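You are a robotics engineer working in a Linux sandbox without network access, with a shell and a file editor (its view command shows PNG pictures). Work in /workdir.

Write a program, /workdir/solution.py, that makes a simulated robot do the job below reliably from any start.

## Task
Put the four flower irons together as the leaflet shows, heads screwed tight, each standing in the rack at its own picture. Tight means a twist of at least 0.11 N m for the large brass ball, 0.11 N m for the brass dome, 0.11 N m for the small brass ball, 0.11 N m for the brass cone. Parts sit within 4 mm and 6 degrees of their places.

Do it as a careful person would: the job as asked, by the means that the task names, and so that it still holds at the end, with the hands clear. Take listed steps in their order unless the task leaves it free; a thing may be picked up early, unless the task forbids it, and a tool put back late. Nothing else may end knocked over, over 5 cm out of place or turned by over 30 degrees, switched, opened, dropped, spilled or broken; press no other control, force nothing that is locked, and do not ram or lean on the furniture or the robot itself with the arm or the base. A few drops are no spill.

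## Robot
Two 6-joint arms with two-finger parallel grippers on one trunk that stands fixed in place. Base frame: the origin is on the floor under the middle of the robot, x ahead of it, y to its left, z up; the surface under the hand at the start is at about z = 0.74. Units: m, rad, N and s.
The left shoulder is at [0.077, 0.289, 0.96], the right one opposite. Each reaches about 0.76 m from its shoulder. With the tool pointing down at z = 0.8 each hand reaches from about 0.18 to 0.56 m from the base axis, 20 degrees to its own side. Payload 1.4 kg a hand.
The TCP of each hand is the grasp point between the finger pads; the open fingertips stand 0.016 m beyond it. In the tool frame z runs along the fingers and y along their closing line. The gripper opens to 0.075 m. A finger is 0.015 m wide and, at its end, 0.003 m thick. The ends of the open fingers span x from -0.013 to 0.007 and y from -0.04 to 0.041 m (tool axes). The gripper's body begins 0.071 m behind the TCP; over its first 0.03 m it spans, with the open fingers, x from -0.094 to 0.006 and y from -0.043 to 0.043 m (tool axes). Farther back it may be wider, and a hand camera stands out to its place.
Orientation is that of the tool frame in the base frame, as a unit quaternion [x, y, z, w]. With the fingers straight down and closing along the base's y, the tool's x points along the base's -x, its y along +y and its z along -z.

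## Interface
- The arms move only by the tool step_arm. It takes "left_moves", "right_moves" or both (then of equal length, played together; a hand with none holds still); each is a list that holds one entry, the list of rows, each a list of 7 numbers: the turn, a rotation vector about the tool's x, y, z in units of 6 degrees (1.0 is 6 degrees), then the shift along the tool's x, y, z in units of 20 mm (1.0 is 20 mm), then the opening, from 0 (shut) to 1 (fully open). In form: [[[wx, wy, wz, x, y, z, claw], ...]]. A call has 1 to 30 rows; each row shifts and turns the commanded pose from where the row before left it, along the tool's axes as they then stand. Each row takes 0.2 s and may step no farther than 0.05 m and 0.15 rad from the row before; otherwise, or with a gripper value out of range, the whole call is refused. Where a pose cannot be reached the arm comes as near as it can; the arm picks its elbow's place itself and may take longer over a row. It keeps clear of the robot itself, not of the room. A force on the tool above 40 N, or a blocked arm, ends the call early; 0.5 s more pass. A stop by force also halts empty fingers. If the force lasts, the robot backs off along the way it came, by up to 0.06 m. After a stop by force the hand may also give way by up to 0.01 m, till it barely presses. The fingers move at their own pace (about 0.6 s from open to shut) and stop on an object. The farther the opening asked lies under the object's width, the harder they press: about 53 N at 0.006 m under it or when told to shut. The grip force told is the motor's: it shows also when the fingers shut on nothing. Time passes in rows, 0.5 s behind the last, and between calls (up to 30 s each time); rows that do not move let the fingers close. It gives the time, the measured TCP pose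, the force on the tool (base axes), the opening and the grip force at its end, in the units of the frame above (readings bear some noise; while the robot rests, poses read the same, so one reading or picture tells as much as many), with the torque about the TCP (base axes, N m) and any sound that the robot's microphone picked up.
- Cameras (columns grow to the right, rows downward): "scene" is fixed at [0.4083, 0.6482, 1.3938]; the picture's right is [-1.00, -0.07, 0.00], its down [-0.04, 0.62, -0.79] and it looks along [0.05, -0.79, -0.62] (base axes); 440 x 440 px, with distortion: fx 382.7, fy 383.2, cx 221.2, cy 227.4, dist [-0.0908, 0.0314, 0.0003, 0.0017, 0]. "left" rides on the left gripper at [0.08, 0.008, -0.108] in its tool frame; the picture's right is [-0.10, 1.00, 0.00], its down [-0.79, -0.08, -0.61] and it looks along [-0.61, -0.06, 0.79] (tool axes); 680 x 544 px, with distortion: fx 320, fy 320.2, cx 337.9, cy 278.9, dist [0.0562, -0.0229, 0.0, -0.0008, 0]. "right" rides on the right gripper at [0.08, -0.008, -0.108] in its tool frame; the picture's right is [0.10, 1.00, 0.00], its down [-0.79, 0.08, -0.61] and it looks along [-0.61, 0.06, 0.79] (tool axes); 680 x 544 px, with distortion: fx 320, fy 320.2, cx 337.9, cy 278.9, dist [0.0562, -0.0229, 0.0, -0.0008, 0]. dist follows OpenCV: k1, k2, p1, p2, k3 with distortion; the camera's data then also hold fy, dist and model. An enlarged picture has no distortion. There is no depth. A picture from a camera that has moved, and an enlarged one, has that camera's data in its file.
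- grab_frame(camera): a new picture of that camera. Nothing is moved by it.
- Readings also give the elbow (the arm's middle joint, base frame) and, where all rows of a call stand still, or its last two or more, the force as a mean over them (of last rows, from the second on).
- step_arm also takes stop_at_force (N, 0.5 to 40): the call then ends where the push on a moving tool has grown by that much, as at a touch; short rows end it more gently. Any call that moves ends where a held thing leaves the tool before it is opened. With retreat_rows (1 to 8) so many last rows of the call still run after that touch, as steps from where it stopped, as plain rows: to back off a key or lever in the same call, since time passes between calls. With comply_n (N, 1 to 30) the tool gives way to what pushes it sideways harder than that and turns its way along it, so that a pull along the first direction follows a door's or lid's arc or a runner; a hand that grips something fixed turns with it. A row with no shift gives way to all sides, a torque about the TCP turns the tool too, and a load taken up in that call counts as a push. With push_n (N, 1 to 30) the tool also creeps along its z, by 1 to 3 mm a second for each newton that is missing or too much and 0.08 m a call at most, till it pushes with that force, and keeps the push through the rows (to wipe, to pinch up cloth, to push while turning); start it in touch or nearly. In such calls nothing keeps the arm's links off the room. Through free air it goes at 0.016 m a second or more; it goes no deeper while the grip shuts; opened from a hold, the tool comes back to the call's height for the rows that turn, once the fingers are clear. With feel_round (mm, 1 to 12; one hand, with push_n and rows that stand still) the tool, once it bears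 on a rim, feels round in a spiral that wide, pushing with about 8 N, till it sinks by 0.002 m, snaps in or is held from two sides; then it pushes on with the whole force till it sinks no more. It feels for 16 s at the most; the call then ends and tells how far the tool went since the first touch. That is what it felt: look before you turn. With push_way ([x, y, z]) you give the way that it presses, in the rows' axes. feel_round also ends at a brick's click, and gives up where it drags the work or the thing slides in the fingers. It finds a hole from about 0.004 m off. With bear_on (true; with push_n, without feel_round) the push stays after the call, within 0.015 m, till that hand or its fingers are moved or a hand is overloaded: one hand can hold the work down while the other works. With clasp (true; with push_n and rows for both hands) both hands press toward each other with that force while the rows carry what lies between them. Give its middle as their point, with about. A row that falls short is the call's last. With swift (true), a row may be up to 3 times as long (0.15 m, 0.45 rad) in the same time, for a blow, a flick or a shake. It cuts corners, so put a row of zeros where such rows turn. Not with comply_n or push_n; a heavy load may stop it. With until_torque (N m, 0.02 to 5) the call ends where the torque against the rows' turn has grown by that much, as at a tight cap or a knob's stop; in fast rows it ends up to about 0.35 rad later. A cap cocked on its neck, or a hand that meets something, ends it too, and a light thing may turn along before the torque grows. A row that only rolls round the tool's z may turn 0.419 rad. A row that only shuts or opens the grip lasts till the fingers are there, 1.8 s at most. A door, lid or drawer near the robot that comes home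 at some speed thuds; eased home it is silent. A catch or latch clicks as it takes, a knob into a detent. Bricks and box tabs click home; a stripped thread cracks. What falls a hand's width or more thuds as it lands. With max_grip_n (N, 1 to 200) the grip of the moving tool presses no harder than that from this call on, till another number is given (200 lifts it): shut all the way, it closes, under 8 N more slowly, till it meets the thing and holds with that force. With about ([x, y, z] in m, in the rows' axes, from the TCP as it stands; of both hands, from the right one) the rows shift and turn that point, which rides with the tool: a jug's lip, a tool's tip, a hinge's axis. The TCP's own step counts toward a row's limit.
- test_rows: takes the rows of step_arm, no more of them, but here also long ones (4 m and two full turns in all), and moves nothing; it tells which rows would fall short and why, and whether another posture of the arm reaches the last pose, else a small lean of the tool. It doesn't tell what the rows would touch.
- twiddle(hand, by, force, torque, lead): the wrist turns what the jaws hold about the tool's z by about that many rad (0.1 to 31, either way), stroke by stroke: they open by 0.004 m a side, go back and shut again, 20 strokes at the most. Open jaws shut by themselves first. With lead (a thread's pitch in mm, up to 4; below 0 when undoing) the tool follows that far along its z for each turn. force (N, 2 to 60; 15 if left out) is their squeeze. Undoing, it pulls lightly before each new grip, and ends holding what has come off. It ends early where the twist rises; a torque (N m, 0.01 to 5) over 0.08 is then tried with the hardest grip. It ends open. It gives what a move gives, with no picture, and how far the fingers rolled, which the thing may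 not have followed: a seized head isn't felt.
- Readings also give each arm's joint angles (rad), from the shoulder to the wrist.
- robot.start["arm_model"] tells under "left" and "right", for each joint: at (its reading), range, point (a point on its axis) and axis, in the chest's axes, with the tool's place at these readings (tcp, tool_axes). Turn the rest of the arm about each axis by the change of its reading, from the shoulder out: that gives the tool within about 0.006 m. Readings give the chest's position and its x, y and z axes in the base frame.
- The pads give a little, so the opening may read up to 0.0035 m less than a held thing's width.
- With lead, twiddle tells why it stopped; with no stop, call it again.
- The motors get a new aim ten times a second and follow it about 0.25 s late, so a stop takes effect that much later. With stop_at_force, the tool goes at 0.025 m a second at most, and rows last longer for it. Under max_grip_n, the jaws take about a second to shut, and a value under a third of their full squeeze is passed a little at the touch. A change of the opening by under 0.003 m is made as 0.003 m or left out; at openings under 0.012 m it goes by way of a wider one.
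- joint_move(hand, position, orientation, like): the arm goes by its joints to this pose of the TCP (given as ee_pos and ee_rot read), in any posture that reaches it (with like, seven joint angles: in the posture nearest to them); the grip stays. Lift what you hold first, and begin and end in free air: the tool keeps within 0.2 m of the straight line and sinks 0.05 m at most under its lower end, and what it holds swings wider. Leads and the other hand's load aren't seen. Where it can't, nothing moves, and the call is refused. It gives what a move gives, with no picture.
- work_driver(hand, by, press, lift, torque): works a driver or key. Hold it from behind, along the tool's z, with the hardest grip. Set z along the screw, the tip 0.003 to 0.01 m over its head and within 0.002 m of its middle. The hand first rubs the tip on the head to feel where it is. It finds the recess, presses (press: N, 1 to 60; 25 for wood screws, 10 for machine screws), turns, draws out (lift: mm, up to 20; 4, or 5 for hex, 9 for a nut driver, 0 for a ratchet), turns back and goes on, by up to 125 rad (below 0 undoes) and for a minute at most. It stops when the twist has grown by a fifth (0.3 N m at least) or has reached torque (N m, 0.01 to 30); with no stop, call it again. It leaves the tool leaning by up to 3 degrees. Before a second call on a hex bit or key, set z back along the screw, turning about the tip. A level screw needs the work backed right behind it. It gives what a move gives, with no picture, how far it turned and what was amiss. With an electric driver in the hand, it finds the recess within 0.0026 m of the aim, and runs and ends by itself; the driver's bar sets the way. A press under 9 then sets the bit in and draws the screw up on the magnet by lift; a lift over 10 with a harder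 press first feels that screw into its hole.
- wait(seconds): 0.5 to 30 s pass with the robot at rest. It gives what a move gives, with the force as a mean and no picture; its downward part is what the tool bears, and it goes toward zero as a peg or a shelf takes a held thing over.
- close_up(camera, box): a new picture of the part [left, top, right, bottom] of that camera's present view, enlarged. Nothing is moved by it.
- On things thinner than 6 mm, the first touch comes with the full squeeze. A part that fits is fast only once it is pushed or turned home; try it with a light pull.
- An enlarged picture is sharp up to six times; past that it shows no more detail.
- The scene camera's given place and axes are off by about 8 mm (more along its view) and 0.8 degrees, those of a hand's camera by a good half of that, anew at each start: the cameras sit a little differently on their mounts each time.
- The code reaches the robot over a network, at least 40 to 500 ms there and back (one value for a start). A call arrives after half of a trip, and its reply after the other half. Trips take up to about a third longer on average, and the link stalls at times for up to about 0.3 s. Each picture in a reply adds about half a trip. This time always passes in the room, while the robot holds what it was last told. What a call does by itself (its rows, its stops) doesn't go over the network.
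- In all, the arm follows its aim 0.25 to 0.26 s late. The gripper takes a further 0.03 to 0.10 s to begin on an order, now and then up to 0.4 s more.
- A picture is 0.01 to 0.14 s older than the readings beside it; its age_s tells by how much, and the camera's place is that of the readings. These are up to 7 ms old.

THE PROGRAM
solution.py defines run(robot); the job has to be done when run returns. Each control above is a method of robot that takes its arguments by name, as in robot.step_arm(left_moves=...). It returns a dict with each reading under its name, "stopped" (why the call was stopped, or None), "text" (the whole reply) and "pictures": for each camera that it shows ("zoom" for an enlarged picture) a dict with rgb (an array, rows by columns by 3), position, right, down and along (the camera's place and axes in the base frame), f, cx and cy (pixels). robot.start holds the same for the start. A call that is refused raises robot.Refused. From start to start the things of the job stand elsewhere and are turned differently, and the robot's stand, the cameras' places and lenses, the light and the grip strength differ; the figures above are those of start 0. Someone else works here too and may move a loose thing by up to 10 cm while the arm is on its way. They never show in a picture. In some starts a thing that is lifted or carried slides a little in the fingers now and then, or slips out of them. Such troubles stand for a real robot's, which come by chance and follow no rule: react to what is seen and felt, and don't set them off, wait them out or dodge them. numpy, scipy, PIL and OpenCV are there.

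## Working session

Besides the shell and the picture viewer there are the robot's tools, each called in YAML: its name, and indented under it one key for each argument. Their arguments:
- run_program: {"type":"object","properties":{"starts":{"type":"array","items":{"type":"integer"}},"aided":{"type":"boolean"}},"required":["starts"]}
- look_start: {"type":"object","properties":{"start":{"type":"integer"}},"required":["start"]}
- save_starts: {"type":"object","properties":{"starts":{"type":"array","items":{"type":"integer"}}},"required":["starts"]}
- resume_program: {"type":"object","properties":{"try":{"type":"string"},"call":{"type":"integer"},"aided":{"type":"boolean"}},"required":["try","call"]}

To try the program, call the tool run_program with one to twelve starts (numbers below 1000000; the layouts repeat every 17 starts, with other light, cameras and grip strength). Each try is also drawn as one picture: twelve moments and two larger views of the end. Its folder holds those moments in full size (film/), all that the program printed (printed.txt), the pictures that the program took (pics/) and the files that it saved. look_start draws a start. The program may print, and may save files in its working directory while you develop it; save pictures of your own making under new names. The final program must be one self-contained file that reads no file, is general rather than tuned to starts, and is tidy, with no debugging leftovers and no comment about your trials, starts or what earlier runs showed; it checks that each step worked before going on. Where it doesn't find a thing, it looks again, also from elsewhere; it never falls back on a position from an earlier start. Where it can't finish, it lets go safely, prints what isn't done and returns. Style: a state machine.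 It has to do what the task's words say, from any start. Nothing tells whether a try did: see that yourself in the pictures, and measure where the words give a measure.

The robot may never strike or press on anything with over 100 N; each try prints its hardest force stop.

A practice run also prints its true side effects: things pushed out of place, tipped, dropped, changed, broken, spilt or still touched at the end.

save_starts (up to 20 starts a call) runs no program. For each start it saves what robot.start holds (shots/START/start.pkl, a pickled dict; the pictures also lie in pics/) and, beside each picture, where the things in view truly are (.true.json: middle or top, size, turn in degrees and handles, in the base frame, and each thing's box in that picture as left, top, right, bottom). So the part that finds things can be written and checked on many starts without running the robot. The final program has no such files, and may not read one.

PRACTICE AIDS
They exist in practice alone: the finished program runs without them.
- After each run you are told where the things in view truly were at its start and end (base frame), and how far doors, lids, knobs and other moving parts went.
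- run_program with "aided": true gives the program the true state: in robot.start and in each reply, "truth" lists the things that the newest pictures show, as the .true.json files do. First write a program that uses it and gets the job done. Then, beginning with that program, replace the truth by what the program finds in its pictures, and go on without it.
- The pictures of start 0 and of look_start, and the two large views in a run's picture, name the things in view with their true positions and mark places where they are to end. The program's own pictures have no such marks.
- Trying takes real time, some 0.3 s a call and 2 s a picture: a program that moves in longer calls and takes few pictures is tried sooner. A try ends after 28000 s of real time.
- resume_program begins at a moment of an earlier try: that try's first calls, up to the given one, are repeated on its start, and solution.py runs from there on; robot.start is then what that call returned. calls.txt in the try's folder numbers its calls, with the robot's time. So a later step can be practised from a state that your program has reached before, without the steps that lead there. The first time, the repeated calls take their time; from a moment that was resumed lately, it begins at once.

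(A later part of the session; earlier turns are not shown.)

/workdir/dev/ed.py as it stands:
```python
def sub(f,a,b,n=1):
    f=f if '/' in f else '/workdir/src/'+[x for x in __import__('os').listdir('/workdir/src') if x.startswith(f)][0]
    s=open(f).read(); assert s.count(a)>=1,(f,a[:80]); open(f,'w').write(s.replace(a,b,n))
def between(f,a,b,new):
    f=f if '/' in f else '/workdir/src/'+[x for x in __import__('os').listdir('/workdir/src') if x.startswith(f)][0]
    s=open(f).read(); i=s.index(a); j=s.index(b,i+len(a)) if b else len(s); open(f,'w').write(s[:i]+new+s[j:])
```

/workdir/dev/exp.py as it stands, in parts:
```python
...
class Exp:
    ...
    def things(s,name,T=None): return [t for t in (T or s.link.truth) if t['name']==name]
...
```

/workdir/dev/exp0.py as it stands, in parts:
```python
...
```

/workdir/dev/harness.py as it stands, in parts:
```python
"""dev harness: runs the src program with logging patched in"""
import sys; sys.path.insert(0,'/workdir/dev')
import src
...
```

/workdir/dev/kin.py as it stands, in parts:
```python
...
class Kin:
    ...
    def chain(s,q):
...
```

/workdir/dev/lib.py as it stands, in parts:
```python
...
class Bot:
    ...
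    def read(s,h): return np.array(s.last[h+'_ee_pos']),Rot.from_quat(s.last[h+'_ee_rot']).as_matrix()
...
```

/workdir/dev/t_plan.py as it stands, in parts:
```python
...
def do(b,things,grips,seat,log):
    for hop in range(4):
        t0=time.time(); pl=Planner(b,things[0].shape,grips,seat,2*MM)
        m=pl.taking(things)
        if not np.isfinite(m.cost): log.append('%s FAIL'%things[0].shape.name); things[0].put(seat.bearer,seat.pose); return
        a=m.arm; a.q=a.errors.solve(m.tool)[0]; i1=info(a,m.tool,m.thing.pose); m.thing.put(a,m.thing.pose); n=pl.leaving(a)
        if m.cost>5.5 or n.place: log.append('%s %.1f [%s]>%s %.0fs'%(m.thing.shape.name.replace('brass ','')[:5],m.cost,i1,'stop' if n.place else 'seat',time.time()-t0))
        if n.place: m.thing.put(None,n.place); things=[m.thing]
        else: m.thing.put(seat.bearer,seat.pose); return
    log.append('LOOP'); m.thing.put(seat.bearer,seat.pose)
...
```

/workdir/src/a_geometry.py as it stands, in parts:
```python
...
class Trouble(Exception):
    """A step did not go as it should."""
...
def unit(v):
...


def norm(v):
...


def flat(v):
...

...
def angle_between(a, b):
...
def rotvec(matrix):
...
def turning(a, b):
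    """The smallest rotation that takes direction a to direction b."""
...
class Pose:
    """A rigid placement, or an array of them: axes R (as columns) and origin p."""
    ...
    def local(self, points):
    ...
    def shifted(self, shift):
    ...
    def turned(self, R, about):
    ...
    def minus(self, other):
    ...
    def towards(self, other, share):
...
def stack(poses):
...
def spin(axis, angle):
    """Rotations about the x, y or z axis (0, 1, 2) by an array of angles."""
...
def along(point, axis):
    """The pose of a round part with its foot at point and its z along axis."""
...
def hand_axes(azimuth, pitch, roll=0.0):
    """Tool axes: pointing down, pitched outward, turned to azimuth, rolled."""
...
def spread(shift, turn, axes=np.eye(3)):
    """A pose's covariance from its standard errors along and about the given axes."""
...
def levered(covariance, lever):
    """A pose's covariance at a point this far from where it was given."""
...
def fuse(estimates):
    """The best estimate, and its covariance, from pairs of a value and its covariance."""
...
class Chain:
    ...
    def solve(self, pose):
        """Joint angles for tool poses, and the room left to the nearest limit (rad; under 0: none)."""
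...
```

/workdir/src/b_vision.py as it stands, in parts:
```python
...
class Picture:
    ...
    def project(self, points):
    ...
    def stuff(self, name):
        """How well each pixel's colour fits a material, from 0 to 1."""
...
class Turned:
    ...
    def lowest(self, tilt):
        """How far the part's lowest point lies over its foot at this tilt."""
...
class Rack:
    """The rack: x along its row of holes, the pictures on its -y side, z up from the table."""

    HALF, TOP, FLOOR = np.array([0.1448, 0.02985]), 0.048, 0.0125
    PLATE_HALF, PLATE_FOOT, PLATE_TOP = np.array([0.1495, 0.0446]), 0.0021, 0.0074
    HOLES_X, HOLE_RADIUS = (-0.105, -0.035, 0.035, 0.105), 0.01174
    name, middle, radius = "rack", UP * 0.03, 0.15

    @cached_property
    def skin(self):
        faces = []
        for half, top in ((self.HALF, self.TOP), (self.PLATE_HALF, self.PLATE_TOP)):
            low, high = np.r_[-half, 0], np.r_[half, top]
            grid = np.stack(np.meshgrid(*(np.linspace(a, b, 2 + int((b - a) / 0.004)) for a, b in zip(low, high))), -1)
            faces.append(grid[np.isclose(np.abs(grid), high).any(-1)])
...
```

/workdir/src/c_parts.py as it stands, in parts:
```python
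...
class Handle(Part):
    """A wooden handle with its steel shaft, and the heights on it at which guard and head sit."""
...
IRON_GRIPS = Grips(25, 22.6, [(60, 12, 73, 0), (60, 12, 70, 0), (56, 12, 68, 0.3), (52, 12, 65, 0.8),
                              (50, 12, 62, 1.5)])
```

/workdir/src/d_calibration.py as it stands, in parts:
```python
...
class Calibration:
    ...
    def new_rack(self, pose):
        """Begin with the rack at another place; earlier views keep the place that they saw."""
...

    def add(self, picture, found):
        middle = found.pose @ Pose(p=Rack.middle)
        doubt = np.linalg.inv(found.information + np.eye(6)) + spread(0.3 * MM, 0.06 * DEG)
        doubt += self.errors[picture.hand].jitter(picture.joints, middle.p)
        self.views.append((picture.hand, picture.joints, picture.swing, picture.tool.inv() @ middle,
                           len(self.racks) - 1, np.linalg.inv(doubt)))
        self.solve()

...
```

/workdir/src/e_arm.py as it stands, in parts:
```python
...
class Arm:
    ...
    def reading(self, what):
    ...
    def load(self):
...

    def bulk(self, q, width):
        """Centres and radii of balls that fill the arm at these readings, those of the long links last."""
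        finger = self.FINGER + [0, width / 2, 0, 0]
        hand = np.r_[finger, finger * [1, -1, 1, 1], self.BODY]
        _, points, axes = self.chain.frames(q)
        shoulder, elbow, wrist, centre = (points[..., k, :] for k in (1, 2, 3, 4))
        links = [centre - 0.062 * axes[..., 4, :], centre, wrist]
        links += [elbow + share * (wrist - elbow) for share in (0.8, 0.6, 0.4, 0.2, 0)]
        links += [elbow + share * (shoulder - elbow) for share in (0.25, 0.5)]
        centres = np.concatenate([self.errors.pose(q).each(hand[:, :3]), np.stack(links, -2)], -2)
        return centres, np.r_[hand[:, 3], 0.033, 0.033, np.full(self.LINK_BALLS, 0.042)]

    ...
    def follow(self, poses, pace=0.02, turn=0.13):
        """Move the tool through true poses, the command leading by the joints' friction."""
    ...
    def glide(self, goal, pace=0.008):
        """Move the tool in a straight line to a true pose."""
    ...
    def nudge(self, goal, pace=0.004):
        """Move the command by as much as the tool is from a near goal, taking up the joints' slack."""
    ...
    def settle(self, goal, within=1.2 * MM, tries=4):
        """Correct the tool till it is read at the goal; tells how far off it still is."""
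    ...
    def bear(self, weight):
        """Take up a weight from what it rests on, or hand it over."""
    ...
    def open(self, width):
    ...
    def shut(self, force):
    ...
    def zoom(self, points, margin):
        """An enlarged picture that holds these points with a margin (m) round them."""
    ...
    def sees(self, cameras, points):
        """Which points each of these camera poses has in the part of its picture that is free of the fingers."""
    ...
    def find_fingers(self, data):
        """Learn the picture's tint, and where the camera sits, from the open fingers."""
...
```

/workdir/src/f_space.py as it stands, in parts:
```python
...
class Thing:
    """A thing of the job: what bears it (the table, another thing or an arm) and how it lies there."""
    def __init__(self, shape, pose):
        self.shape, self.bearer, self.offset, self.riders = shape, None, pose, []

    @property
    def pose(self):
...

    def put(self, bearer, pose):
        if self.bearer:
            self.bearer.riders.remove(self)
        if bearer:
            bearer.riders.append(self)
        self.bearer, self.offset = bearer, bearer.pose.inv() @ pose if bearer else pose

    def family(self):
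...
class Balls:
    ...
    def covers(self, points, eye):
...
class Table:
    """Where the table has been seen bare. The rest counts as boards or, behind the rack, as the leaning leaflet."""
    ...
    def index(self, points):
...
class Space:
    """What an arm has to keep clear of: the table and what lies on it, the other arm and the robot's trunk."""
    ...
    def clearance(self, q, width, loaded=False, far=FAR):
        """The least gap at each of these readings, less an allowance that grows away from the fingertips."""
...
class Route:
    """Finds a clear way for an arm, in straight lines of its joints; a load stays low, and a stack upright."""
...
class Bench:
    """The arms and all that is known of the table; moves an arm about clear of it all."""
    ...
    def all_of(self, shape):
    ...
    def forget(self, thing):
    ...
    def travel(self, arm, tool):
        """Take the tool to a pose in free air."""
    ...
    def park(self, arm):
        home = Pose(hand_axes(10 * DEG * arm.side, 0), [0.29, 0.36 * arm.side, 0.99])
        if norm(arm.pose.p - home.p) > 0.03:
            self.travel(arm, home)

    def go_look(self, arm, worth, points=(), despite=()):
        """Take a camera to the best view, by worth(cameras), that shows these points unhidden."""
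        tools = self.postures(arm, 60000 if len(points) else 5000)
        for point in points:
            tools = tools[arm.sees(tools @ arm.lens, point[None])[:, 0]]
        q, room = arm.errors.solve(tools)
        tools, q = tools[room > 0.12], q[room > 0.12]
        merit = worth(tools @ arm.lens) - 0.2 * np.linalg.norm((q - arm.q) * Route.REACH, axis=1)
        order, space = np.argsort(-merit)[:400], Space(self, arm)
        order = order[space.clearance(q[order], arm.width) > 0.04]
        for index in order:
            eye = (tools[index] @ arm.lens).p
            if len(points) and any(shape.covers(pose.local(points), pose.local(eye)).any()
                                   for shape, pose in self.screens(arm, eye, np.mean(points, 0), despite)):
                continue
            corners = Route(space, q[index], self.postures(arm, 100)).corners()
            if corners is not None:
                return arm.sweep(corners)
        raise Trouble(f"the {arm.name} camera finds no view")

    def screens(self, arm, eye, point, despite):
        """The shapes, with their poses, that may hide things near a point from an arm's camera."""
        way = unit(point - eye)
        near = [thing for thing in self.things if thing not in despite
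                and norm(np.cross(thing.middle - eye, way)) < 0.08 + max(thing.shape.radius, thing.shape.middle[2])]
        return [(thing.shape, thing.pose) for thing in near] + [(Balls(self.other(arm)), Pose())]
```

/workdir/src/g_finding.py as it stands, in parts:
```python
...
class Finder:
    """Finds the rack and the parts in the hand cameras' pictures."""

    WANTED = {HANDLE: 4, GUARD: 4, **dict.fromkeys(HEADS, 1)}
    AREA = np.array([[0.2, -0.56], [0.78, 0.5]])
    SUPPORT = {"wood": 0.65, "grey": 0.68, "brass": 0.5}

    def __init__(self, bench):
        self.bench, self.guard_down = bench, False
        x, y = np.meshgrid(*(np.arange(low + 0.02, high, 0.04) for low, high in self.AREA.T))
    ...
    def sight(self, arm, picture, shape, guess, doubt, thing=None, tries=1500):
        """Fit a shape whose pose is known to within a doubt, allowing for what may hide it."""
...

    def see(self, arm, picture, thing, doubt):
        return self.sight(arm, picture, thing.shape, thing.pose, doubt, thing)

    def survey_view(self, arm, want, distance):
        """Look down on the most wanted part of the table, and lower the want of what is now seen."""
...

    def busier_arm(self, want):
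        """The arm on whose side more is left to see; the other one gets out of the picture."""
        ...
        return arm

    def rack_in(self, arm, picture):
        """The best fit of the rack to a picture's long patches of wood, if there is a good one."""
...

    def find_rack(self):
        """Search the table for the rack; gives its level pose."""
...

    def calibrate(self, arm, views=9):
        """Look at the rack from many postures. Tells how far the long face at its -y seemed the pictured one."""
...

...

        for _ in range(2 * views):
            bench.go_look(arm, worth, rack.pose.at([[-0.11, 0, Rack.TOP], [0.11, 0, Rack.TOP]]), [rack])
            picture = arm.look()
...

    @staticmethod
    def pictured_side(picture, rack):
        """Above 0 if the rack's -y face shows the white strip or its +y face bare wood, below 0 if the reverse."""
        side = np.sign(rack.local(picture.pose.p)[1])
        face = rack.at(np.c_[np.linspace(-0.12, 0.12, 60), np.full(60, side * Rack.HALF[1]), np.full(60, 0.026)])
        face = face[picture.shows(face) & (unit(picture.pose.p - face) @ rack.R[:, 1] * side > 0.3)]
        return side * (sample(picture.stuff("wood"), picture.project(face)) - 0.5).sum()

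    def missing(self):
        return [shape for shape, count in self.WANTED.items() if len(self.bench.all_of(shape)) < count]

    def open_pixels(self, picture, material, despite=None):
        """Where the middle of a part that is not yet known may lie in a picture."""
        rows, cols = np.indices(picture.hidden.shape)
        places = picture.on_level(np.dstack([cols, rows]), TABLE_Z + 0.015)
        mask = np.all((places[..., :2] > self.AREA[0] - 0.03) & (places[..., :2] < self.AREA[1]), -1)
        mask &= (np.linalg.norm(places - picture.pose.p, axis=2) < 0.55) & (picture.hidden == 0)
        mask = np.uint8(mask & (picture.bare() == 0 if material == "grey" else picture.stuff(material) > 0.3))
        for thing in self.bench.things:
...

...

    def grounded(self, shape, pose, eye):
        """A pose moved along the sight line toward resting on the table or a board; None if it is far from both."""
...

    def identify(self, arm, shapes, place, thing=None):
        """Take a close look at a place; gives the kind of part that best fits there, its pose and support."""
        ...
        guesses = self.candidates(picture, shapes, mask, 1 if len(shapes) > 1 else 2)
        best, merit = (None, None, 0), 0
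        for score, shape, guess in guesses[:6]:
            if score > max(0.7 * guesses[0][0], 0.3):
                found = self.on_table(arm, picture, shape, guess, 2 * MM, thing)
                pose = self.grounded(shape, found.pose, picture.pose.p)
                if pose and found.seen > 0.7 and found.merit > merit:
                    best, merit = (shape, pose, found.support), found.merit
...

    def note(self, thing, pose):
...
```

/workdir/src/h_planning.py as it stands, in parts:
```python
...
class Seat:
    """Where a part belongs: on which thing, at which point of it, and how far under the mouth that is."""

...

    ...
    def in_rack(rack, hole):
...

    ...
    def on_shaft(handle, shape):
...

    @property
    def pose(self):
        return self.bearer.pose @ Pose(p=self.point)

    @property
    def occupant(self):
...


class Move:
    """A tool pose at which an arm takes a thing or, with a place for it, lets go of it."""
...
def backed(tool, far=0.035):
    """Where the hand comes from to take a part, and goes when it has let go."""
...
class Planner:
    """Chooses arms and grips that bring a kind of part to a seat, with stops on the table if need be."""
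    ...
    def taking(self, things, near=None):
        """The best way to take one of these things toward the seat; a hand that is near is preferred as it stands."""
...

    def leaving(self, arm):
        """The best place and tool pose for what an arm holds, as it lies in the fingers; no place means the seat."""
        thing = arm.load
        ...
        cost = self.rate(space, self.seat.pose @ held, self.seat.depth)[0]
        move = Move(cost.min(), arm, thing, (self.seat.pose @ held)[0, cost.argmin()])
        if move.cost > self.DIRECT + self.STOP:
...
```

```bash
cd /workdir; pkill -f t_plan.py; cat > src/i_handling.py <<'E'


# ---------------------------------------------------------------- handling parts

class Handling:
    """Takes parts, puts them down and leads them into their seats."""

    def __init__(self, finder):
        self.finder, self.bench = finder, finder.bench

    def approach(self, move, grips):
        self.bench.park(self.bench.other(move.arm))
        move.arm.open(grips.opening)
        self.bench.travel(move.arm, backed(move.tool))

    def grasp(self, arm, thing, pose, tool, grips):
        """Shut the fingers on a thing that was seen at this pose."""
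        arm.glide(tool)
        if arm.settle(tool) > 4 * MM:
            raise Trouble(f"the fingers do not get round the {thing.shape.name}")
        held = arm.pose.inv() @ pose
        arm.shut(grips.force)
        if not arm.holds(grips.width):
            raise Trouble(f"the fingers missed the {thing.shape.name}")
        thing.put(arm, arm.pose @ along(held.p * [1, 0, 1], held.axis * [1, 0, 1]))
        arm.weight = sum(part.shape.weight for part in thing.family())

    def lift(self, arm, height):
        goal = arm.pose.shifted(UP * height)
        arm.glide(goal, 0.004)
        if arm.settle(goal, 5 * MM) > 8 * MM:
            raise Trouble(f"the {arm.load.shape.name} does not come free")
        self.finder.in_hand(arm)

    def release(self, arm, bearer, pose):
        """Let what bears the load take its weight, open the fingers and draw them back."""
        thing = arm.load
        arm.bear(0)
        arm.open(thing.shape.grips.opening)
        thing.put(bearer, pose)
        arm.glide(backed(arm.pose))

    def set_down(self, move):
        arm, thing = move.arm, move.thing
        self.bench.park(self.bench.other(arm))
        self.bench.travel(arm, move.tool.shifted(UP * Planner.HOVER))
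        self.finder.in_hand(arm)
        pose = move.tool @ thing.offset
        goal = move.tool.shifted(UP * (TABLE_Z - pose.p[2] - thing.shape.lowest(angle_between(pose.axis, UP))))
        arm.glide(goal, 0.004)
        arm.settle(goal, 2 * MM, 2)
        self.release(arm, None, thing.pose)

    def watch(self, arm, thing, seat):
        """Bring the free hand's camera to where it sees the seat's mouth across the carrying hand's view."""
        mouth, carrier = seat.bearer.pose.at(seat.mouth), thing.bearer
        own = unit(flat(mouth - (carrier.pose @ carrier.lens).p))
        slope = 0.65 if seat.bearer is self.bench.rack else 0.3

        def worth(cameras):
            way = mouth - cameras.p
            across = np.abs(unit(way * [1, 1, 0]) @ np.cross(UP, own))
            return 3 * across - 6 * np.maximum(np.linalg.norm(way, axis=1), 0.22) - 2 * np.abs(unit(way)[:, 2] + slope)

        points = [thing.pose.p, mouth, mouth + UP * 0.06 * (1 if seat.bearer is self.bench.rack else -1)]
        self.bench.go_look(arm, worth, np.array(points), [*thing.family(), seat.bearer, *seat.bearer.family()[1:2]
                                                          * (seat.bearer is not self.bench.rack)])

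    def lead_in(self, arm, seat):
        """Bring the carried part's foot down into the mouth in measured steps; gives its height there."""
        thing, pushes = arm.load, 0
        for _ in range(16):
            offset, tilt = self.finder.measure(self.bench.arms, thing, seat)
            aside, height = norm(offset[:2]), offset[2]
            if height < -4 * MM and aside < 4 * MM or pushes and height < 2 * MM - seat.depth and aside < 1.6 * MM:
                return height
            if height > 11 * MM:
                step = max(height - 11 * MM, 6 * MM)
            elif aside < 1.3 * MM and pushes < 3:
                step = -min(seat.depth + 2 * MM, 9 * MM)
            else:
                step = max(height - 2 * MM, 4 * MM) if height > 2.5 * MM and not pushes else 12 * MM
            pushes = pushes + 1 if step < 0 else 0
            if step > max(height, 8 * MM):
                arm.glide(arm.pose.shifted(UP * (step - height)), 0.004)
            else:
                tilt = tilt * (norm(tilt) > (1.5 if height > 11 * MM else 4) * DEG)
                arm.nudge(arm.pose.turned(rot(tilt), thing.pose.p).shifted(UP * step - offset))
        raise Trouble(f"the {thing.shape.name} does not find its seat")

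    def mount(self, move, seat):
        arm, thing, other = move.arm, move.thing, self.bench.other(move.arm)
        self.bench.park(other)
        self.bench.travel(arm, move.tool.shifted(UP * (seat.depth + Planner.HOVER)))
        self.finder.in_hand(arm)
        self.watch(other, thing, seat)
        left = self.lead_in(arm, seat) + seat.depth
        if left > 3 * MM:
            goal = arm.pose.shifted(-UP * left)
            arm.nudge(goal)
            if arm.pose.p[2] - goal.p[2] > 3 * MM:
                arm.nudge(arm.pose.shifted(UP * (goal.p[2] - arm.pose.p[2])))
        self.release(arm, seat.bearer, seat.pose)
        offset, _ = self.finder.measure([other], thing, seat)
        if norm(offset + UP * seat.depth) > 4 * MM:
            raise Trouble(f"the {thing.shape.name} is not in its seat")

    def withdraw(self, arm):
        """After trouble: let go of all but a load, and get the hand into free air."""
        if not arm.load:
            arm.weight = 0.0
            arm.open(max(arm.claw * Arm.OPEN, arm.width + 0.014 * (arm.claw == 0)))
        for _ in range(4):
            if Space(self.bench, arm).clearance(arm.q[None], arm.width, loaded=True)[0] > 0.01:
                return
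            arm.glide(arm.pose.shifted(UP * 0.02) if arm.load else backed(arm.pose, 0.025), 0.005)


class Screwing:
    """One hand holds an iron up over the table while the other turns its head tight.

    A twisted handle swings square to the fingers that pinch it, so it is leant that way first, and back after.
    """

    SQUARE, SWING = 91 * DEG, np.array([35, -115]) * DEG
    LIGHT, TIGHT = 15, 0.17

    def __init__(self, finder, holder):
        self.finder, self.bench, self.holder, self.iron = finder, finder.bench, holder, holder.load
        self.screwer, self.head = self.bench.other(holder), holder.load.head
        self.width = self.head.shape.grips.width
        self.firm = 0.66 / self.width
        self.spot = None

    def hold_up(self):
        side = self.screwer.side
        foot = np.array([0.36, 0.06 * side, 0.79])
        lean = rot(11 * DEG * np.cross(UP, unit(flat(self.screwer.chain.base - foot))))
        tool = Pose(lean @ spin(2, 42 * DEG * side), foot) @ IRON_GRIPS.tools[1, 0]
        tools = stack([tool.shifted(UP * rise) for rise in (0, 0.008, 0.016, 0.024)])
        self.bench.park(self.screwer)
        gaps = Space(self.bench, self.holder).clearance(self.holder.errors.solve(tools)[0], self.holder.width, True)
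        self.bench.travel(self.holder, tools[np.minimum(gaps, 0.018).argmax()])
        self.holder.shut(200)

    def slant(self):
        return angle_between(self.holder.pose.axis, -self.iron.pose.axis)

    def expect(self, place=None):
        """Take the head's axes from the holding hand: x away from that hand, z along the iron."""
        self.finder.in_hand(self.holder)
        axis = self.iron.pose.axis
        ahead = unit(np.cross(self.holder.pose.R[:, 1], axis))
        self.spot = Pose(np.c_[ahead, np.cross(axis, ahead), axis], self.head.pose.p if place is None else place)

    def look(self, doubt):
        """Find the head as the screwing hand's camera has it."""
        shape = self.head.shape
        picture = self.screwer.zoom(self.spot.at([shape.middle]), 0.035 + 2 * doubt)
        for slack in (doubt, 2.5 * doubt):
            found = fit(shape, self.spot, spread(slack, 0.5 * DEG), [picture], tries=3000)
            if found.support > 0.38 and found.seen > 0.4:
                self.spot = self.spot.shifted(found.pose.at(shape.middle) - self.spot.at(shape.middle))
                return
        raise Trouble(f"the {shape.name} is not seen on its iron")

    def crank(self, spot, turn, rise=0.0):
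        return spot @ Pose(hand_axes(turn * self.screwer.side, 0), UP * (self.head.shape.band - 7 * MM + rise))

    def swing(self, end, turns, rises=(0, 0), pace=0.13):
        """Carry the screwing hand from one turn and rise to another, as the head goes from its spot to an end."""
        self.screwer.follow([self.crank(self.spot.towards(end, share), np.interp(share, (0, 1), turns),
                                        np.interp(share, (0, 1), rises)) for share in np.linspace(0, 1, 30)], 0.01, pace)

    def pinch(self, turn, force):
        self.look(2.5 * MM)
        self.screwer.settle(self.crank(self.spot, turn), 1.2 * MM, 2)
        self.screwer.shut(force)
        if not self.screwer.holds(self.width):
            raise Trouble(f"the fingers missed the {self.head.shape.name}")

    def lean(self, slant, force):
        """Swing the iron in the holding hand's loosened fingers to this slant, by its head."""
        pivot = self.spot.at(self.head.pose.local(self.holder.pose.at([0, 0, 0.012])) * UP)
        end = self.spot.turned(rot(self.spot.R[:, 1] * (slant - self.slant())), pivot)
        self.pinch(0, force)
        self.holder.shut(12)
        self.swing(end.shifted(-end.axis * MM), (0, 0), pace=0.05)
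        self.screwer.settle(self.crank(end, 0), 1.5 * MM, 3)
        self.holder.shut(200)
        self.iron.put(self.holder, self.iron.pose.turned(end.R @ self.spot.R.T, self.holder.pose.at([0, 0, 0.012])))
        self.screwer.open(self.width + 0.02)
        self.spot = end

    def twist(self):
        """The torque between the two hands about the iron's axis, with the joints' friction in it."""
        return (np.array(self.screwer.reading("torque")) - self.holder.reading("torque")) @ self.spot.axis / 2

    def turn_tight(self):
        first, last = self.SWING[::self.screwer.side]
        self.look(2.5 * MM)
        line = self.spot
        self.swing(line, (0, first))
        self.swing(line, (first, last))
        idle, force, tight = self.twist(), self.LIGHT, 0
        for stroke in range(24):
            self.swing(self.spot, (last, first))
            self.pinch(first, force)
            if norm(line.local(self.spot.p)[:2]) > 9 * MM:
                raise Trouble("the iron has slid in the fingers")
            self.swing(line.shifted(line.axis * line.local(self.spot.p)[2]), (first, last))
            twist = self.twist() - idle
            self.screwer.open(self.width + 0.02)
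            tight = tight + 1 if twist > self.TIGHT and force >= self.firm else 0
            if tight == 2:
                return self.swing(self.spot, (last, 0))
            if stroke >= 7 or twist > 0.07:
                force = max(self.firm, force * (1.2 if 0.08 < twist < self.TIGHT else 1))
        raise Trouble(f"the {self.head.shape.name} does not come tight")

    def run(self):
        self.hold_up()
        self.expect()
        self.screwer.open(self.width + 0.02)
        self.bench.travel(self.screwer, self.crank(self.spot, -70 * DEG, 0.045))
        self.look(5 * MM)
        self.swing(self.spot, (-70 * DEG, 0), (0.045, 0.025))
        self.look(3 * MM)
        self.swing(self.spot, (0, 0), (0.025, 0))
        if not self.head.tight:
            if abs(self.slant() - self.SQUARE) > 6 * DEG:
                self.lean(self.SQUARE, self.LIGHT)
                self.expect(self.spot.p)
            self.turn_tight()
            self.head.tight = True
            self.expect(self.spot.p)
        self.lean(67 * DEG, self.firm)
        self.swing(self.spot, (0, 0), (0, 0.045))
        self.head.offset = Pose(p=UP * Handle.THREAD_END)
        self.holder.shut(HANDLE.grips.force)
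        self.finder.in_hand(self.holder)
E
cat > src/j_job.py <<'E'


# ---------------------------------------------------------------- the job

class State(Enum):
    CALIBRATE = auto()
    SURVEY = auto()
    CHOOSE = auto()
    PICK = auto()
    SCREW = auto()
    PLACE = auto()
    INSPECT = auto()
    RECOVER = auto()
    LET_GO = auto()
    DONE = auto()


class Job:
    """The state machine. Each state is a method that returns the next state; trouble leads to RECOVER."""

    ATTEMPTS = 8

    def __init__(self, robot):
        self.bench = Bench(robot)
        self.finder = Finder(self.bench)
        self.handling = Handling(self.finder)
        self.pictures = robot.start["pictures"]
        self.step, self.setbacks = "set up", Counter()
        self.planner = self.move = self.lost_at = None
        self.calibrated = self.inspected = False

    def run(self, state=State.CALIBRATE):
        while state is not State.DONE:
            try:
                state = getattr(self, state.name.lower())()
            except Trouble as trouble:
                print(f"{self.step}: {trouble}")
                self.setbacks[self.step] += 1
                self.inspected = False
                if state is State.LET_GO:
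                    break
                state = State.RECOVER if self.setbacks[self.step] < self.ATTEMPTS else State.LET_GO
        print("Not done: " + "; ".join(self.undone()) if self.undone() else "All four irons stand in the rack.")

    @property
    def carrier(self):
        return next((arm for arm in self.bench.arms if arm.load), None)

    def holes(self):
        return [Seat.in_rack(self.bench.rack, hole) for hole in range(len(HEADS))]

    def undone(self):
        if not self.calibrated:
            return ["everything"]
        faults = []
        for hole, shape in zip(self.holes(), HEADS):
            iron = hole.occupant
            if not iron:
                faults.append(f"no iron stands at the picture of the {shape.name}")
            elif not Seat.on_shaft(iron, GUARD).occupant:
                faults.append(f"the iron for the {shape.name} has no guard")
            elif not (iron.head and iron.head.tight):
                faults.append(f"the {shape.name} is not screwed tight")
        return faults

    def next_step(self):
        """The leaflet's first open step: its name, the things that could serve, their grips and their seat."""
        holes = self.holes()
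        for shape in (HANDLE, GUARD):
            seats = holes if shape is HANDLE else [Seat.on_shaft(hole.occupant, GUARD) for hole in holes]
            parts = [thing for thing in self.bench.all_of(shape) if not thing.bearer]
            empty = [seat for seat in seats if not seat.occupant]
            if empty:
                seat = max(empty, key=lambda one: sum(norm(one.pose.p - part.middle) for part in parts))
                return f"{shape.name} for the {HEADS[seats.index(seat)].name}", parts, shape.grips, seat
        for hole, shape in zip(holes, HEADS):
            iron = hole.occupant
            if not iron.head:
                return f"setting the {shape.name} on", self.bench.all_of(shape), shape.grips, Seat.on_shaft(iron, shape)
            if not iron.head.tight:
                return f"screwing the {shape.name} tight", [iron], IRON_GRIPS, hole
        return None

    def calibrate(self):
        bench = self.bench
        for arm in bench.arms:
            arm.find_fingers(self.pictures[arm.name])
        self.finder.locate_rack()
        votes = 0
        for arm in bench.arms:
            bench.park(bench.other(arm))
            votes += self.finder.calibrate(arm)
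        if votes < 0:
            bench.calibration.turn_rack()
            bench.rack.put(None, bench.calibration.rack())
        self.calibrated = True
        return State.SURVEY

    def survey(self):
        self.finder.survey(self.lost_at)
        return State.CHOOSE

    def choose(self):
        for arm in self.bench.arms:
            self.bench.park(arm)
        step = self.next_step()
        if not step:
            return State.DONE if self.inspected else State.INSPECT
        self.step, things, grips, seat = step
        if not things:
            raise Trouble("the part is not to be found")
        leeway = 2 * MM + min(self.setbacks[self.step], 3) * MM
        self.planner = Planner(self.bench, things[0].shape, grips, seat, leeway)
        self.move, self.inspected = self.planner.taking(things), False
        return State.PICK

    def pick(self):
        move, grips = self.move, self.planner.grips
        for _ in range(4):
            arm, thing = move.arm, move.thing
            if np.isinf(move.cost):
                raise Trouble(f"no grip brings the {thing.shape.name} to its seat")
            self.handling.approach(move, grips)
            pose = self.finder.find_again(arm, thing)
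            if not thing.bearer:
                if not pose:
                    self.lost_at = thing.middle
                    self.bench.forget(thing)
                    raise Trouble(f"the {thing.shape.name} is no longer where it lay")
                self.finder.note(thing, pose)
                move = self.planner.taking([thing], arm)
            elif not pose:
                raise Trouble("the iron is no longer where it stood")
            tool = move.tool.shifted(flat(pose.at(thing.shape.middle) - thing.middle))
            miss = backed(tool).minus(arm.pose)
            if move.arm is arm and np.isfinite(move.cost) and norm(miss[:3]) < 0.02 and norm(miss[3:]) < 16 * DEG:
                depth = self.planner.seat.depth if thing.bearer else 0
                self.handling.grasp(arm, thing, pose, tool, grips)
                self.handling.lift(arm, depth + Planner.HOVER)
                return State.SCREW if grips is IRON_GRIPS else State.PLACE
        raise Trouble(f"the hand does not get at the {move.thing.shape.name}")

    def screw(self):
        Screwing(self.finder, self.carrier).run()
        return State.PLACE

    def place(self):
        move = self.planner.leaving(self.carrier, self.planner.seat.bearer in self.bench.things)
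        if np.isinf(move.cost):
            raise Trouble(f"there is no place for the {move.thing.shape.name}")
        if move.place:
            self.handling.set_down(move)
            self.setbacks[self.step] += 1
        else:
            self.handling.mount(move, self.planner.seat)
        return State.CHOOSE if self.setbacks[self.step] < self.ATTEMPTS else State.LET_GO

    def inspect(self):
        """Check the rack and all that should be in it; search for what turns out to be missing."""
        self.finder.check_rack()
        for hole, shape in zip(self.holes(), HEADS):
            if self.finder.check_seat(hole, HANDLE):
                for part in (GUARD, shape):
                    self.finder.check_seat(Seat.on_shaft(hole.occupant, part), part)
        self.inspected = True
        if self.carrier:
            iron = self.carrier.load
            return State.SCREW if self.planner.grips is IRON_GRIPS and iron.head else State.PLACE
        return State.SURVEY if self.finder.missing() else State.CHOOSE

    def recover(self):
        for arm in sorted(self.bench.arms, key=lambda one: bool(one.load)):
            if arm.load:
                arm.shut(arm.load.shape.grips.force)
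                if not arm.holds(arm.load.shape.grips.width):
                    self.lost_at = arm.load.middle
                    self.bench.forget(arm.load)
            self.handling.withdraw(arm)
        return State.INSPECT if self.calibrated else State.CALIBRATE

    def let_go(self):
        """Give up: leave what is held on the table, and take the hands away."""
        self.recover()
        if self.carrier:
            self.handling.set_down(self.planner.leaving(self.carrier, False))
        for arm in self.bench.arms:
            self.bench.park(arm)
        return State.DONE


def run(robot):
    Job(robot).run()
E
cat > /tmp/e.py <<'E'
import sys; sys.path.insert(0,'/workdir/dev')
from ed import *
sub('c_',"(50, 12, 62, 1.5)]","(50, 12, 62, 3)]")
sub('d_','''    def add(self, picture, found):''','''    def turn_rack(self):
        """Take the rack the other way round."""
        self.racks = [rack + [0, 0, 0, np.pi] for rack in self.racks]
        self.views = [(*view[:3], view[3] @ Pose(spin(2, np.pi)), *view[4:]) for view in self.views]

    def add(self, picture, found):''')
sub('e_','''    def bulk(self, q, width):''','''    def holds(self, width):
        return -4 * MM < self.width - width < 2.5 * MM

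    def bulk(self, q, width):''')
sub('f_','''self.riders = shape, None, pose, []
''','''self.riders = shape, None, pose, []
        self.tight = False
''')
sub('f_','''    def put(self, bearer, pose):''','''    @property
    def head(self):
        return next((thing for thing in self.riders if thing.shape in HEADS), None)

    def put(self, bearer, pose):''')
sub('h_','''    def leaving(self, arm):
        """The best place and tool pose for what an arm holds, as it lies in the fingers; no place means the seat."""''',
'''    def leaving(self, arm, to_seat):
        """The best place and tool pose for what an arm holds, as it lies in the fingers; no place means the seat."""''')
sub('h_',"move = Move(cost.min(), arm, thing, (self.seat.pose @ held)[0, cost.argmin()])","move = Move(cost.min() if to_seat else np.inf, arm, thing, (self.seat.pose @ held)[0, cost.argmin()])")
sub('/workdir/dev/t_plan.py',"pl.leaving(a)","pl.leaving(a,True)")
between('g_','''    def busier_arm(self, want):''','''    def rack_in(''','''    def free_arms(self):
        return [arm for arm in self.bench.arms if not arm.load]

    def busier_arm(self, want):
        """The free arm on whose side more is left to see; the other one gets out of the picture."""
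        arm = max(self.free_arms(), key=lambda one: np.sort(want[one.side * self.spots[:, 1] > 0])[-40:].sum()
                  * (1.6 if abs(one.pose.p[1]) < 0.33 else 1))
        self.bench.park(self.bench.other(arm))
        return arm

    def nearest_arm(self, point):
        arm = min(self.free_arms(), key=lambda one: norm(point - one.chain.base) - 0.1 * (abs(one.pose.p[1]) < 0.33))
        self.bench.park(self.bench.other(arm))
        return arm

''')
between('g_','''    def find_rack(self):''','''    def calibrate(''','''    def take_rack(self, pose):
        """Go on with the rack at this pose, the same way round as before."""
        bench = self.bench
        if not bench.rack:
            bench.rack = Thing(RACK, pose)
            bench.things.append(bench.rack)
        bench.calibration.new_rack(pose @ Pose(spin(2, np.pi * (pose.R[:, 0] @ bench.rack.pose.R[:, 0] < 0))))
        bench.calibration.solve()
        bench.rack.put(None, bench.calibration.rack())

    def locate_rack(self):
        """Search the table for the rack."""
        want = np.exp(-0.5 * (((self.spots[:, :2] - [0.55, 0]) / [0.09, 0.25]) ** 2).sum(1))
        for _ in range(12):
            arm = self.busier_arm(want)
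            found = self.rack_in(arm, self.survey_view(arm, want, 0.5))
            if found:
                return self.take_rack(found.pose)
        raise Trouble("the rack is not to be found")

    def check_rack(self):
        """Look whether the rack stands where it did, and find it anew if not."""
        bench, rack = self.bench, self.bench.rack
        arm = self.nearest_arm(rack.middle)
        for _ in range(2):
            self.view(arm, rack.pose.at([[-0.11, 0, Rack.TOP], [0.11, 0, Rack.TOP]]), rack.family(), 0.75)
            found = self.see(arm, arm.look(), rack, spread([8 * MM, 8 * MM, 0], [0, 0, 2 * DEG]), 4000)
            if found.support > 0.68:
                if norm(found.pose.p[:2] - rack.pose.p[:2]) < 3 * MM and norm(found.pose.minus(rack.pose)[5]) < DEG:
                    return
                self.take_rack(found.pose)
                break
        else:
            self.locate_rack()
        self.calibrate(arm, 3)

''')
sub('g_','''    def see(self, arm, picture, thing, doubt):
        return self.sight(arm, picture, thing.shape, thing.pose, doubt, thing)
''','''    def see(self, arm, picture, thing, doubt, tries=1500):
        return self.sight(arm, picture, thing.shape, thing.pose, doubt, thing, tries)

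    def believes(self, shape, found):
        return found.support > 0.8 * self.SUPPORT[shape.material] and found.seen > 0.15

    def view(self, arm, points, despite, slope):
        """Take a camera to some near view of these points that looks down at about this slope."""

        def worth(cameras):
            way = points.mean(0) - cameras.p
            return (-6 * np.maximum(np.linalg.norm(way, axis=1), 0.25) - 2 * np.abs(unit(way)[:, 2] + slope)
                    + self.bench.random.uniform(0, 0.5, len(way)))

        self.bench.go_look(arm, worth, points, despite)
''')
sub('g_',"rack.pose.at([[-0.11, 0, Rack.TOP], [0.11, 0, Rack.TOP]]), [rack])","rack.pose.at([[-0.11, 0, Rack.TOP], [0.11, 0, Rack.TOP]]), rack.family())")
sub('b_','''name, middle, radius = "rack", UP * 0.03, 0.15''','''name, material, middle, radius = "rack", "wood", UP * 0.03, 0.15''')
between('g_','''    def grounded(''','''    def identify(''','''    @staticmethod
    def grounded(shape, pose, picture):
        """A pose moved along the sight line toward resting on the table or a board; None if it is far from both."""
        height = pose.p[2] + shape.lowest(angle_between(pose.axis, UP)) - TABLE_Z
        if not -0.008 < height < 0.018:
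            return None
        way = pose.at(shape.middle) - picture.pose.p
        if shape is HANDLE:
            level = 0.006 * (height > 0.003)
        else:
            mask = np.ones(picture.hidden.shape, np.uint8)
            cv2.fillConvexPoly(mask, cv2.convexHull(np.int32(picture.project(pose.at(shape.skin)))), 0)
            out = cv2.distanceTransform(mask, cv2.DIST_L2, 3) * norm(way) / picture.f
            wood = picture.stuff("wood")[(out > 2 * MM) & (out < 7 * MM) & (picture.hidden == 0)]
            level = Table.BOARD * (wood.sum() / (1 + len(wood)) + 40 * height > 0.56)
        return along(pose.p + 0.6 * (level - height) * unit(way) / min(unit(way)[2], -0.5), pose.axis)

''')
sub('g_',"self.grounded(shape, found.pose, picture.pose.p)","self.grounded(shape, found.pose, picture)")
sub('g_','''        best, merit = (None, None, 0), 0
''','''        if thing:
            guesses.insert(0, (guesses[0][0] if guesses else 1, thing.shape, thing.pose))
        best, merit = (None, None, 0), 0
''')
sub('g_',"if pose and found.seen > 0.7 and","if pose and found.seen > (0.5 if thing else 0.7) and")
s=open('/workdir/src/g_finding.py').read()
s+='''
    def find_again(self, arm, thing):
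        """Take a close look at a thing that is about to be taken; gives its pose, or None if it is not there."""
        if thing.bearer:
            found = self.see(arm, arm.zoom(thing.ends, 0.02), thing, spread([2 * MM, 2 * MM, MM], 0.5 * DEG))
            return found.pose if self.believes(thing.shape, found) else None
        shape, pose, support = self.identify(arm, [thing.shape], thing.middle, thing)
        return pose if shape and support > 0.85 * self.SUPPORT[shape.material] else None

    def in_hand(self, arm, picture=None):
        """Find how the load now lies in the fingers."""
        thing = arm.load
        picture = picture or arm.zoom(thing.ends, thing.shape.radius + 0.012)
        lever, fits = thing.middle - arm.pose.at([0, 0, 0.008]), []
        for scale in (1, 3):
            doubt = spread(MM * np.array([2 * scale, 0.7, 2 * scale]), DEG * np.array([2, 4 * scale, 2]), arm.pose.R)
            fits.append(self.see(arm, picture, thing, levered(doubt, lever), 1500 * scale))
            if fits[0].support > 0.85:
                break
        found = max(fits, key=lambda one: one.support - 0.03 * fits.index(one))
        if not self.believes(thing.shape, found):
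            raise Trouble(f"the {thing.shape.name} is not seen in the fingers")
        thing.put(arm, found.pose)
        return found

    def measure(self, arms, thing, seat):
        """Where a part's foot lies from its seat's mouth, and the turn that would stand it upright."""
        offsets, tilts = [], []
        mouth = seat.bearer.pose.at(seat.mouth)
        points = np.r_[thing.ends, [mouth - UP * (0.02 if seat.bearer is self.bench.rack else 0.07)]]
        for arm in sorted(arms, key=lambda one: one is not thing.bearer):
            picture = arm.zoom(points, 0.018)
            part = (self.in_hand(arm, picture) if arm is thing.bearer
                    else self.see(arm, picture, thing, spread(2 * MM, 1.5 * DEG)))
            base = self.see(arm, picture, seat.bearer, spread([2 * MM, 2 * MM, MM], 0.5 * DEG))
            if not (self.believes(thing.shape, part) and self.believes(seat.bearer.shape, base)):
                raise Trouble(f"the {arm.name} camera does not see the {thing.shape.name} at its seat")
            doubt = (levered(part.covariance, -part.pose.R @ thing.shape.middle)
                     + levered(base.covariance, base.pose.R @ (seat.mouth - seat.bearer.shape.middle)))[:3, :3]
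            way = unit(mouth - picture.pose.p)
            offsets.append((part.pose.p - base.pose.at(seat.mouth), doubt + np.outer(way, way) * (2 * MM) ** 2))
            tilts.append((rotvec(turning(part.pose.axis, UP))[:2], part.covariance[3:5, 3:5] + np.eye(2) * DEG ** 2 / 4))
        return fuse(offsets)[0], np.r_[fuse(tilts)[0], 0]

    def check_seat(self, seat, shape):
        """Look whether a part is in a seat, if it should or might be, and note what is seen."""
        bench, thing = self.bench, seat.occupant
        if not thing and shape not in self.missing():
            return False
        pose = thing.pose if thing else seat.pose
        points = pose.at(np.outer([0.4, 0.7], UP * shape.length))
        for attempt in range(3):
            arm = self.nearest_arm(points[0])
            if attempt or not bench.in_view(arm, points, seat.bearer.family()):
                self.view(arm, points, seat.bearer.family(), 0.4)
            picture = arm.zoom(pose.at([[0, 0, 0], [0, 0, shape.length]]), 0.02)
            if self.believes(shape, self.sight(arm, picture, shape, pose, spread(2 * MM, DEG), thing)):
                if not thing:
                    bench.things.append(Thing(shape, pose))
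                    bench.things[-1].put(seat.bearer, pose)
                return True
        if thing:
            bench.forget(thing)
        return False
'''
open('/workdir/src/g_finding.py','w').write(s)
sub('f_','''        if norm(arm.pose.p - home.p) > 0.03:''','''        if norm(arm.pose.p - home.p) > 0.03 and not arm.load:''')
between('f_','''            eye = (tools[index] @ arm.lens).p
''','''            corners = Route(space, q[index]''','''            if len(points) and self.hidden(arm, (tools[index] @ arm.lens).p, points, despite):
                continue
''')
sub('f_','''    def screens(self''','''    def hidden(self, arm, eye, points, despite):
        return any(shape.covers(pose.local(points), pose.local(eye)).any()
                   for shape, pose in self.screens(arm, eye, points.mean(0), despite))

    def in_view(self, arm, points, despite):
        camera = arm.pose @ arm.lens
        return (arm.sees(camera, points).all() and norm(points[0] - camera.p) < 0.36
                and not self.hidden(arm, camera.p, points, despite))

    def screens(self''')
between('i_','''        points = [thing.pose.p, mouth,''','''    def lead_in''','''        in_rack = seat.bearer is self.bench.rack
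        self.bench.go_look(arm, worth, np.array([thing.pose.p, mouth, mouth + UP * (0.05 if in_rack else -0.06)]),
                           thing.family() + ([seat.bearer] if in_rack else seat.bearer.family()))

''')
E
python3 /tmp/e.py; cd dev; python3 -c "
from harness import *
print(Job)"; sed -n 1,200p ../runs/025_start0/printed.txt | head; tail -3 ../runs/025_start0/calls.txt
```

```text
<class 'src.Job'>
144 250.0 s grab_frame
145 251.6 s close_up
146 255.2 s step_arm
```

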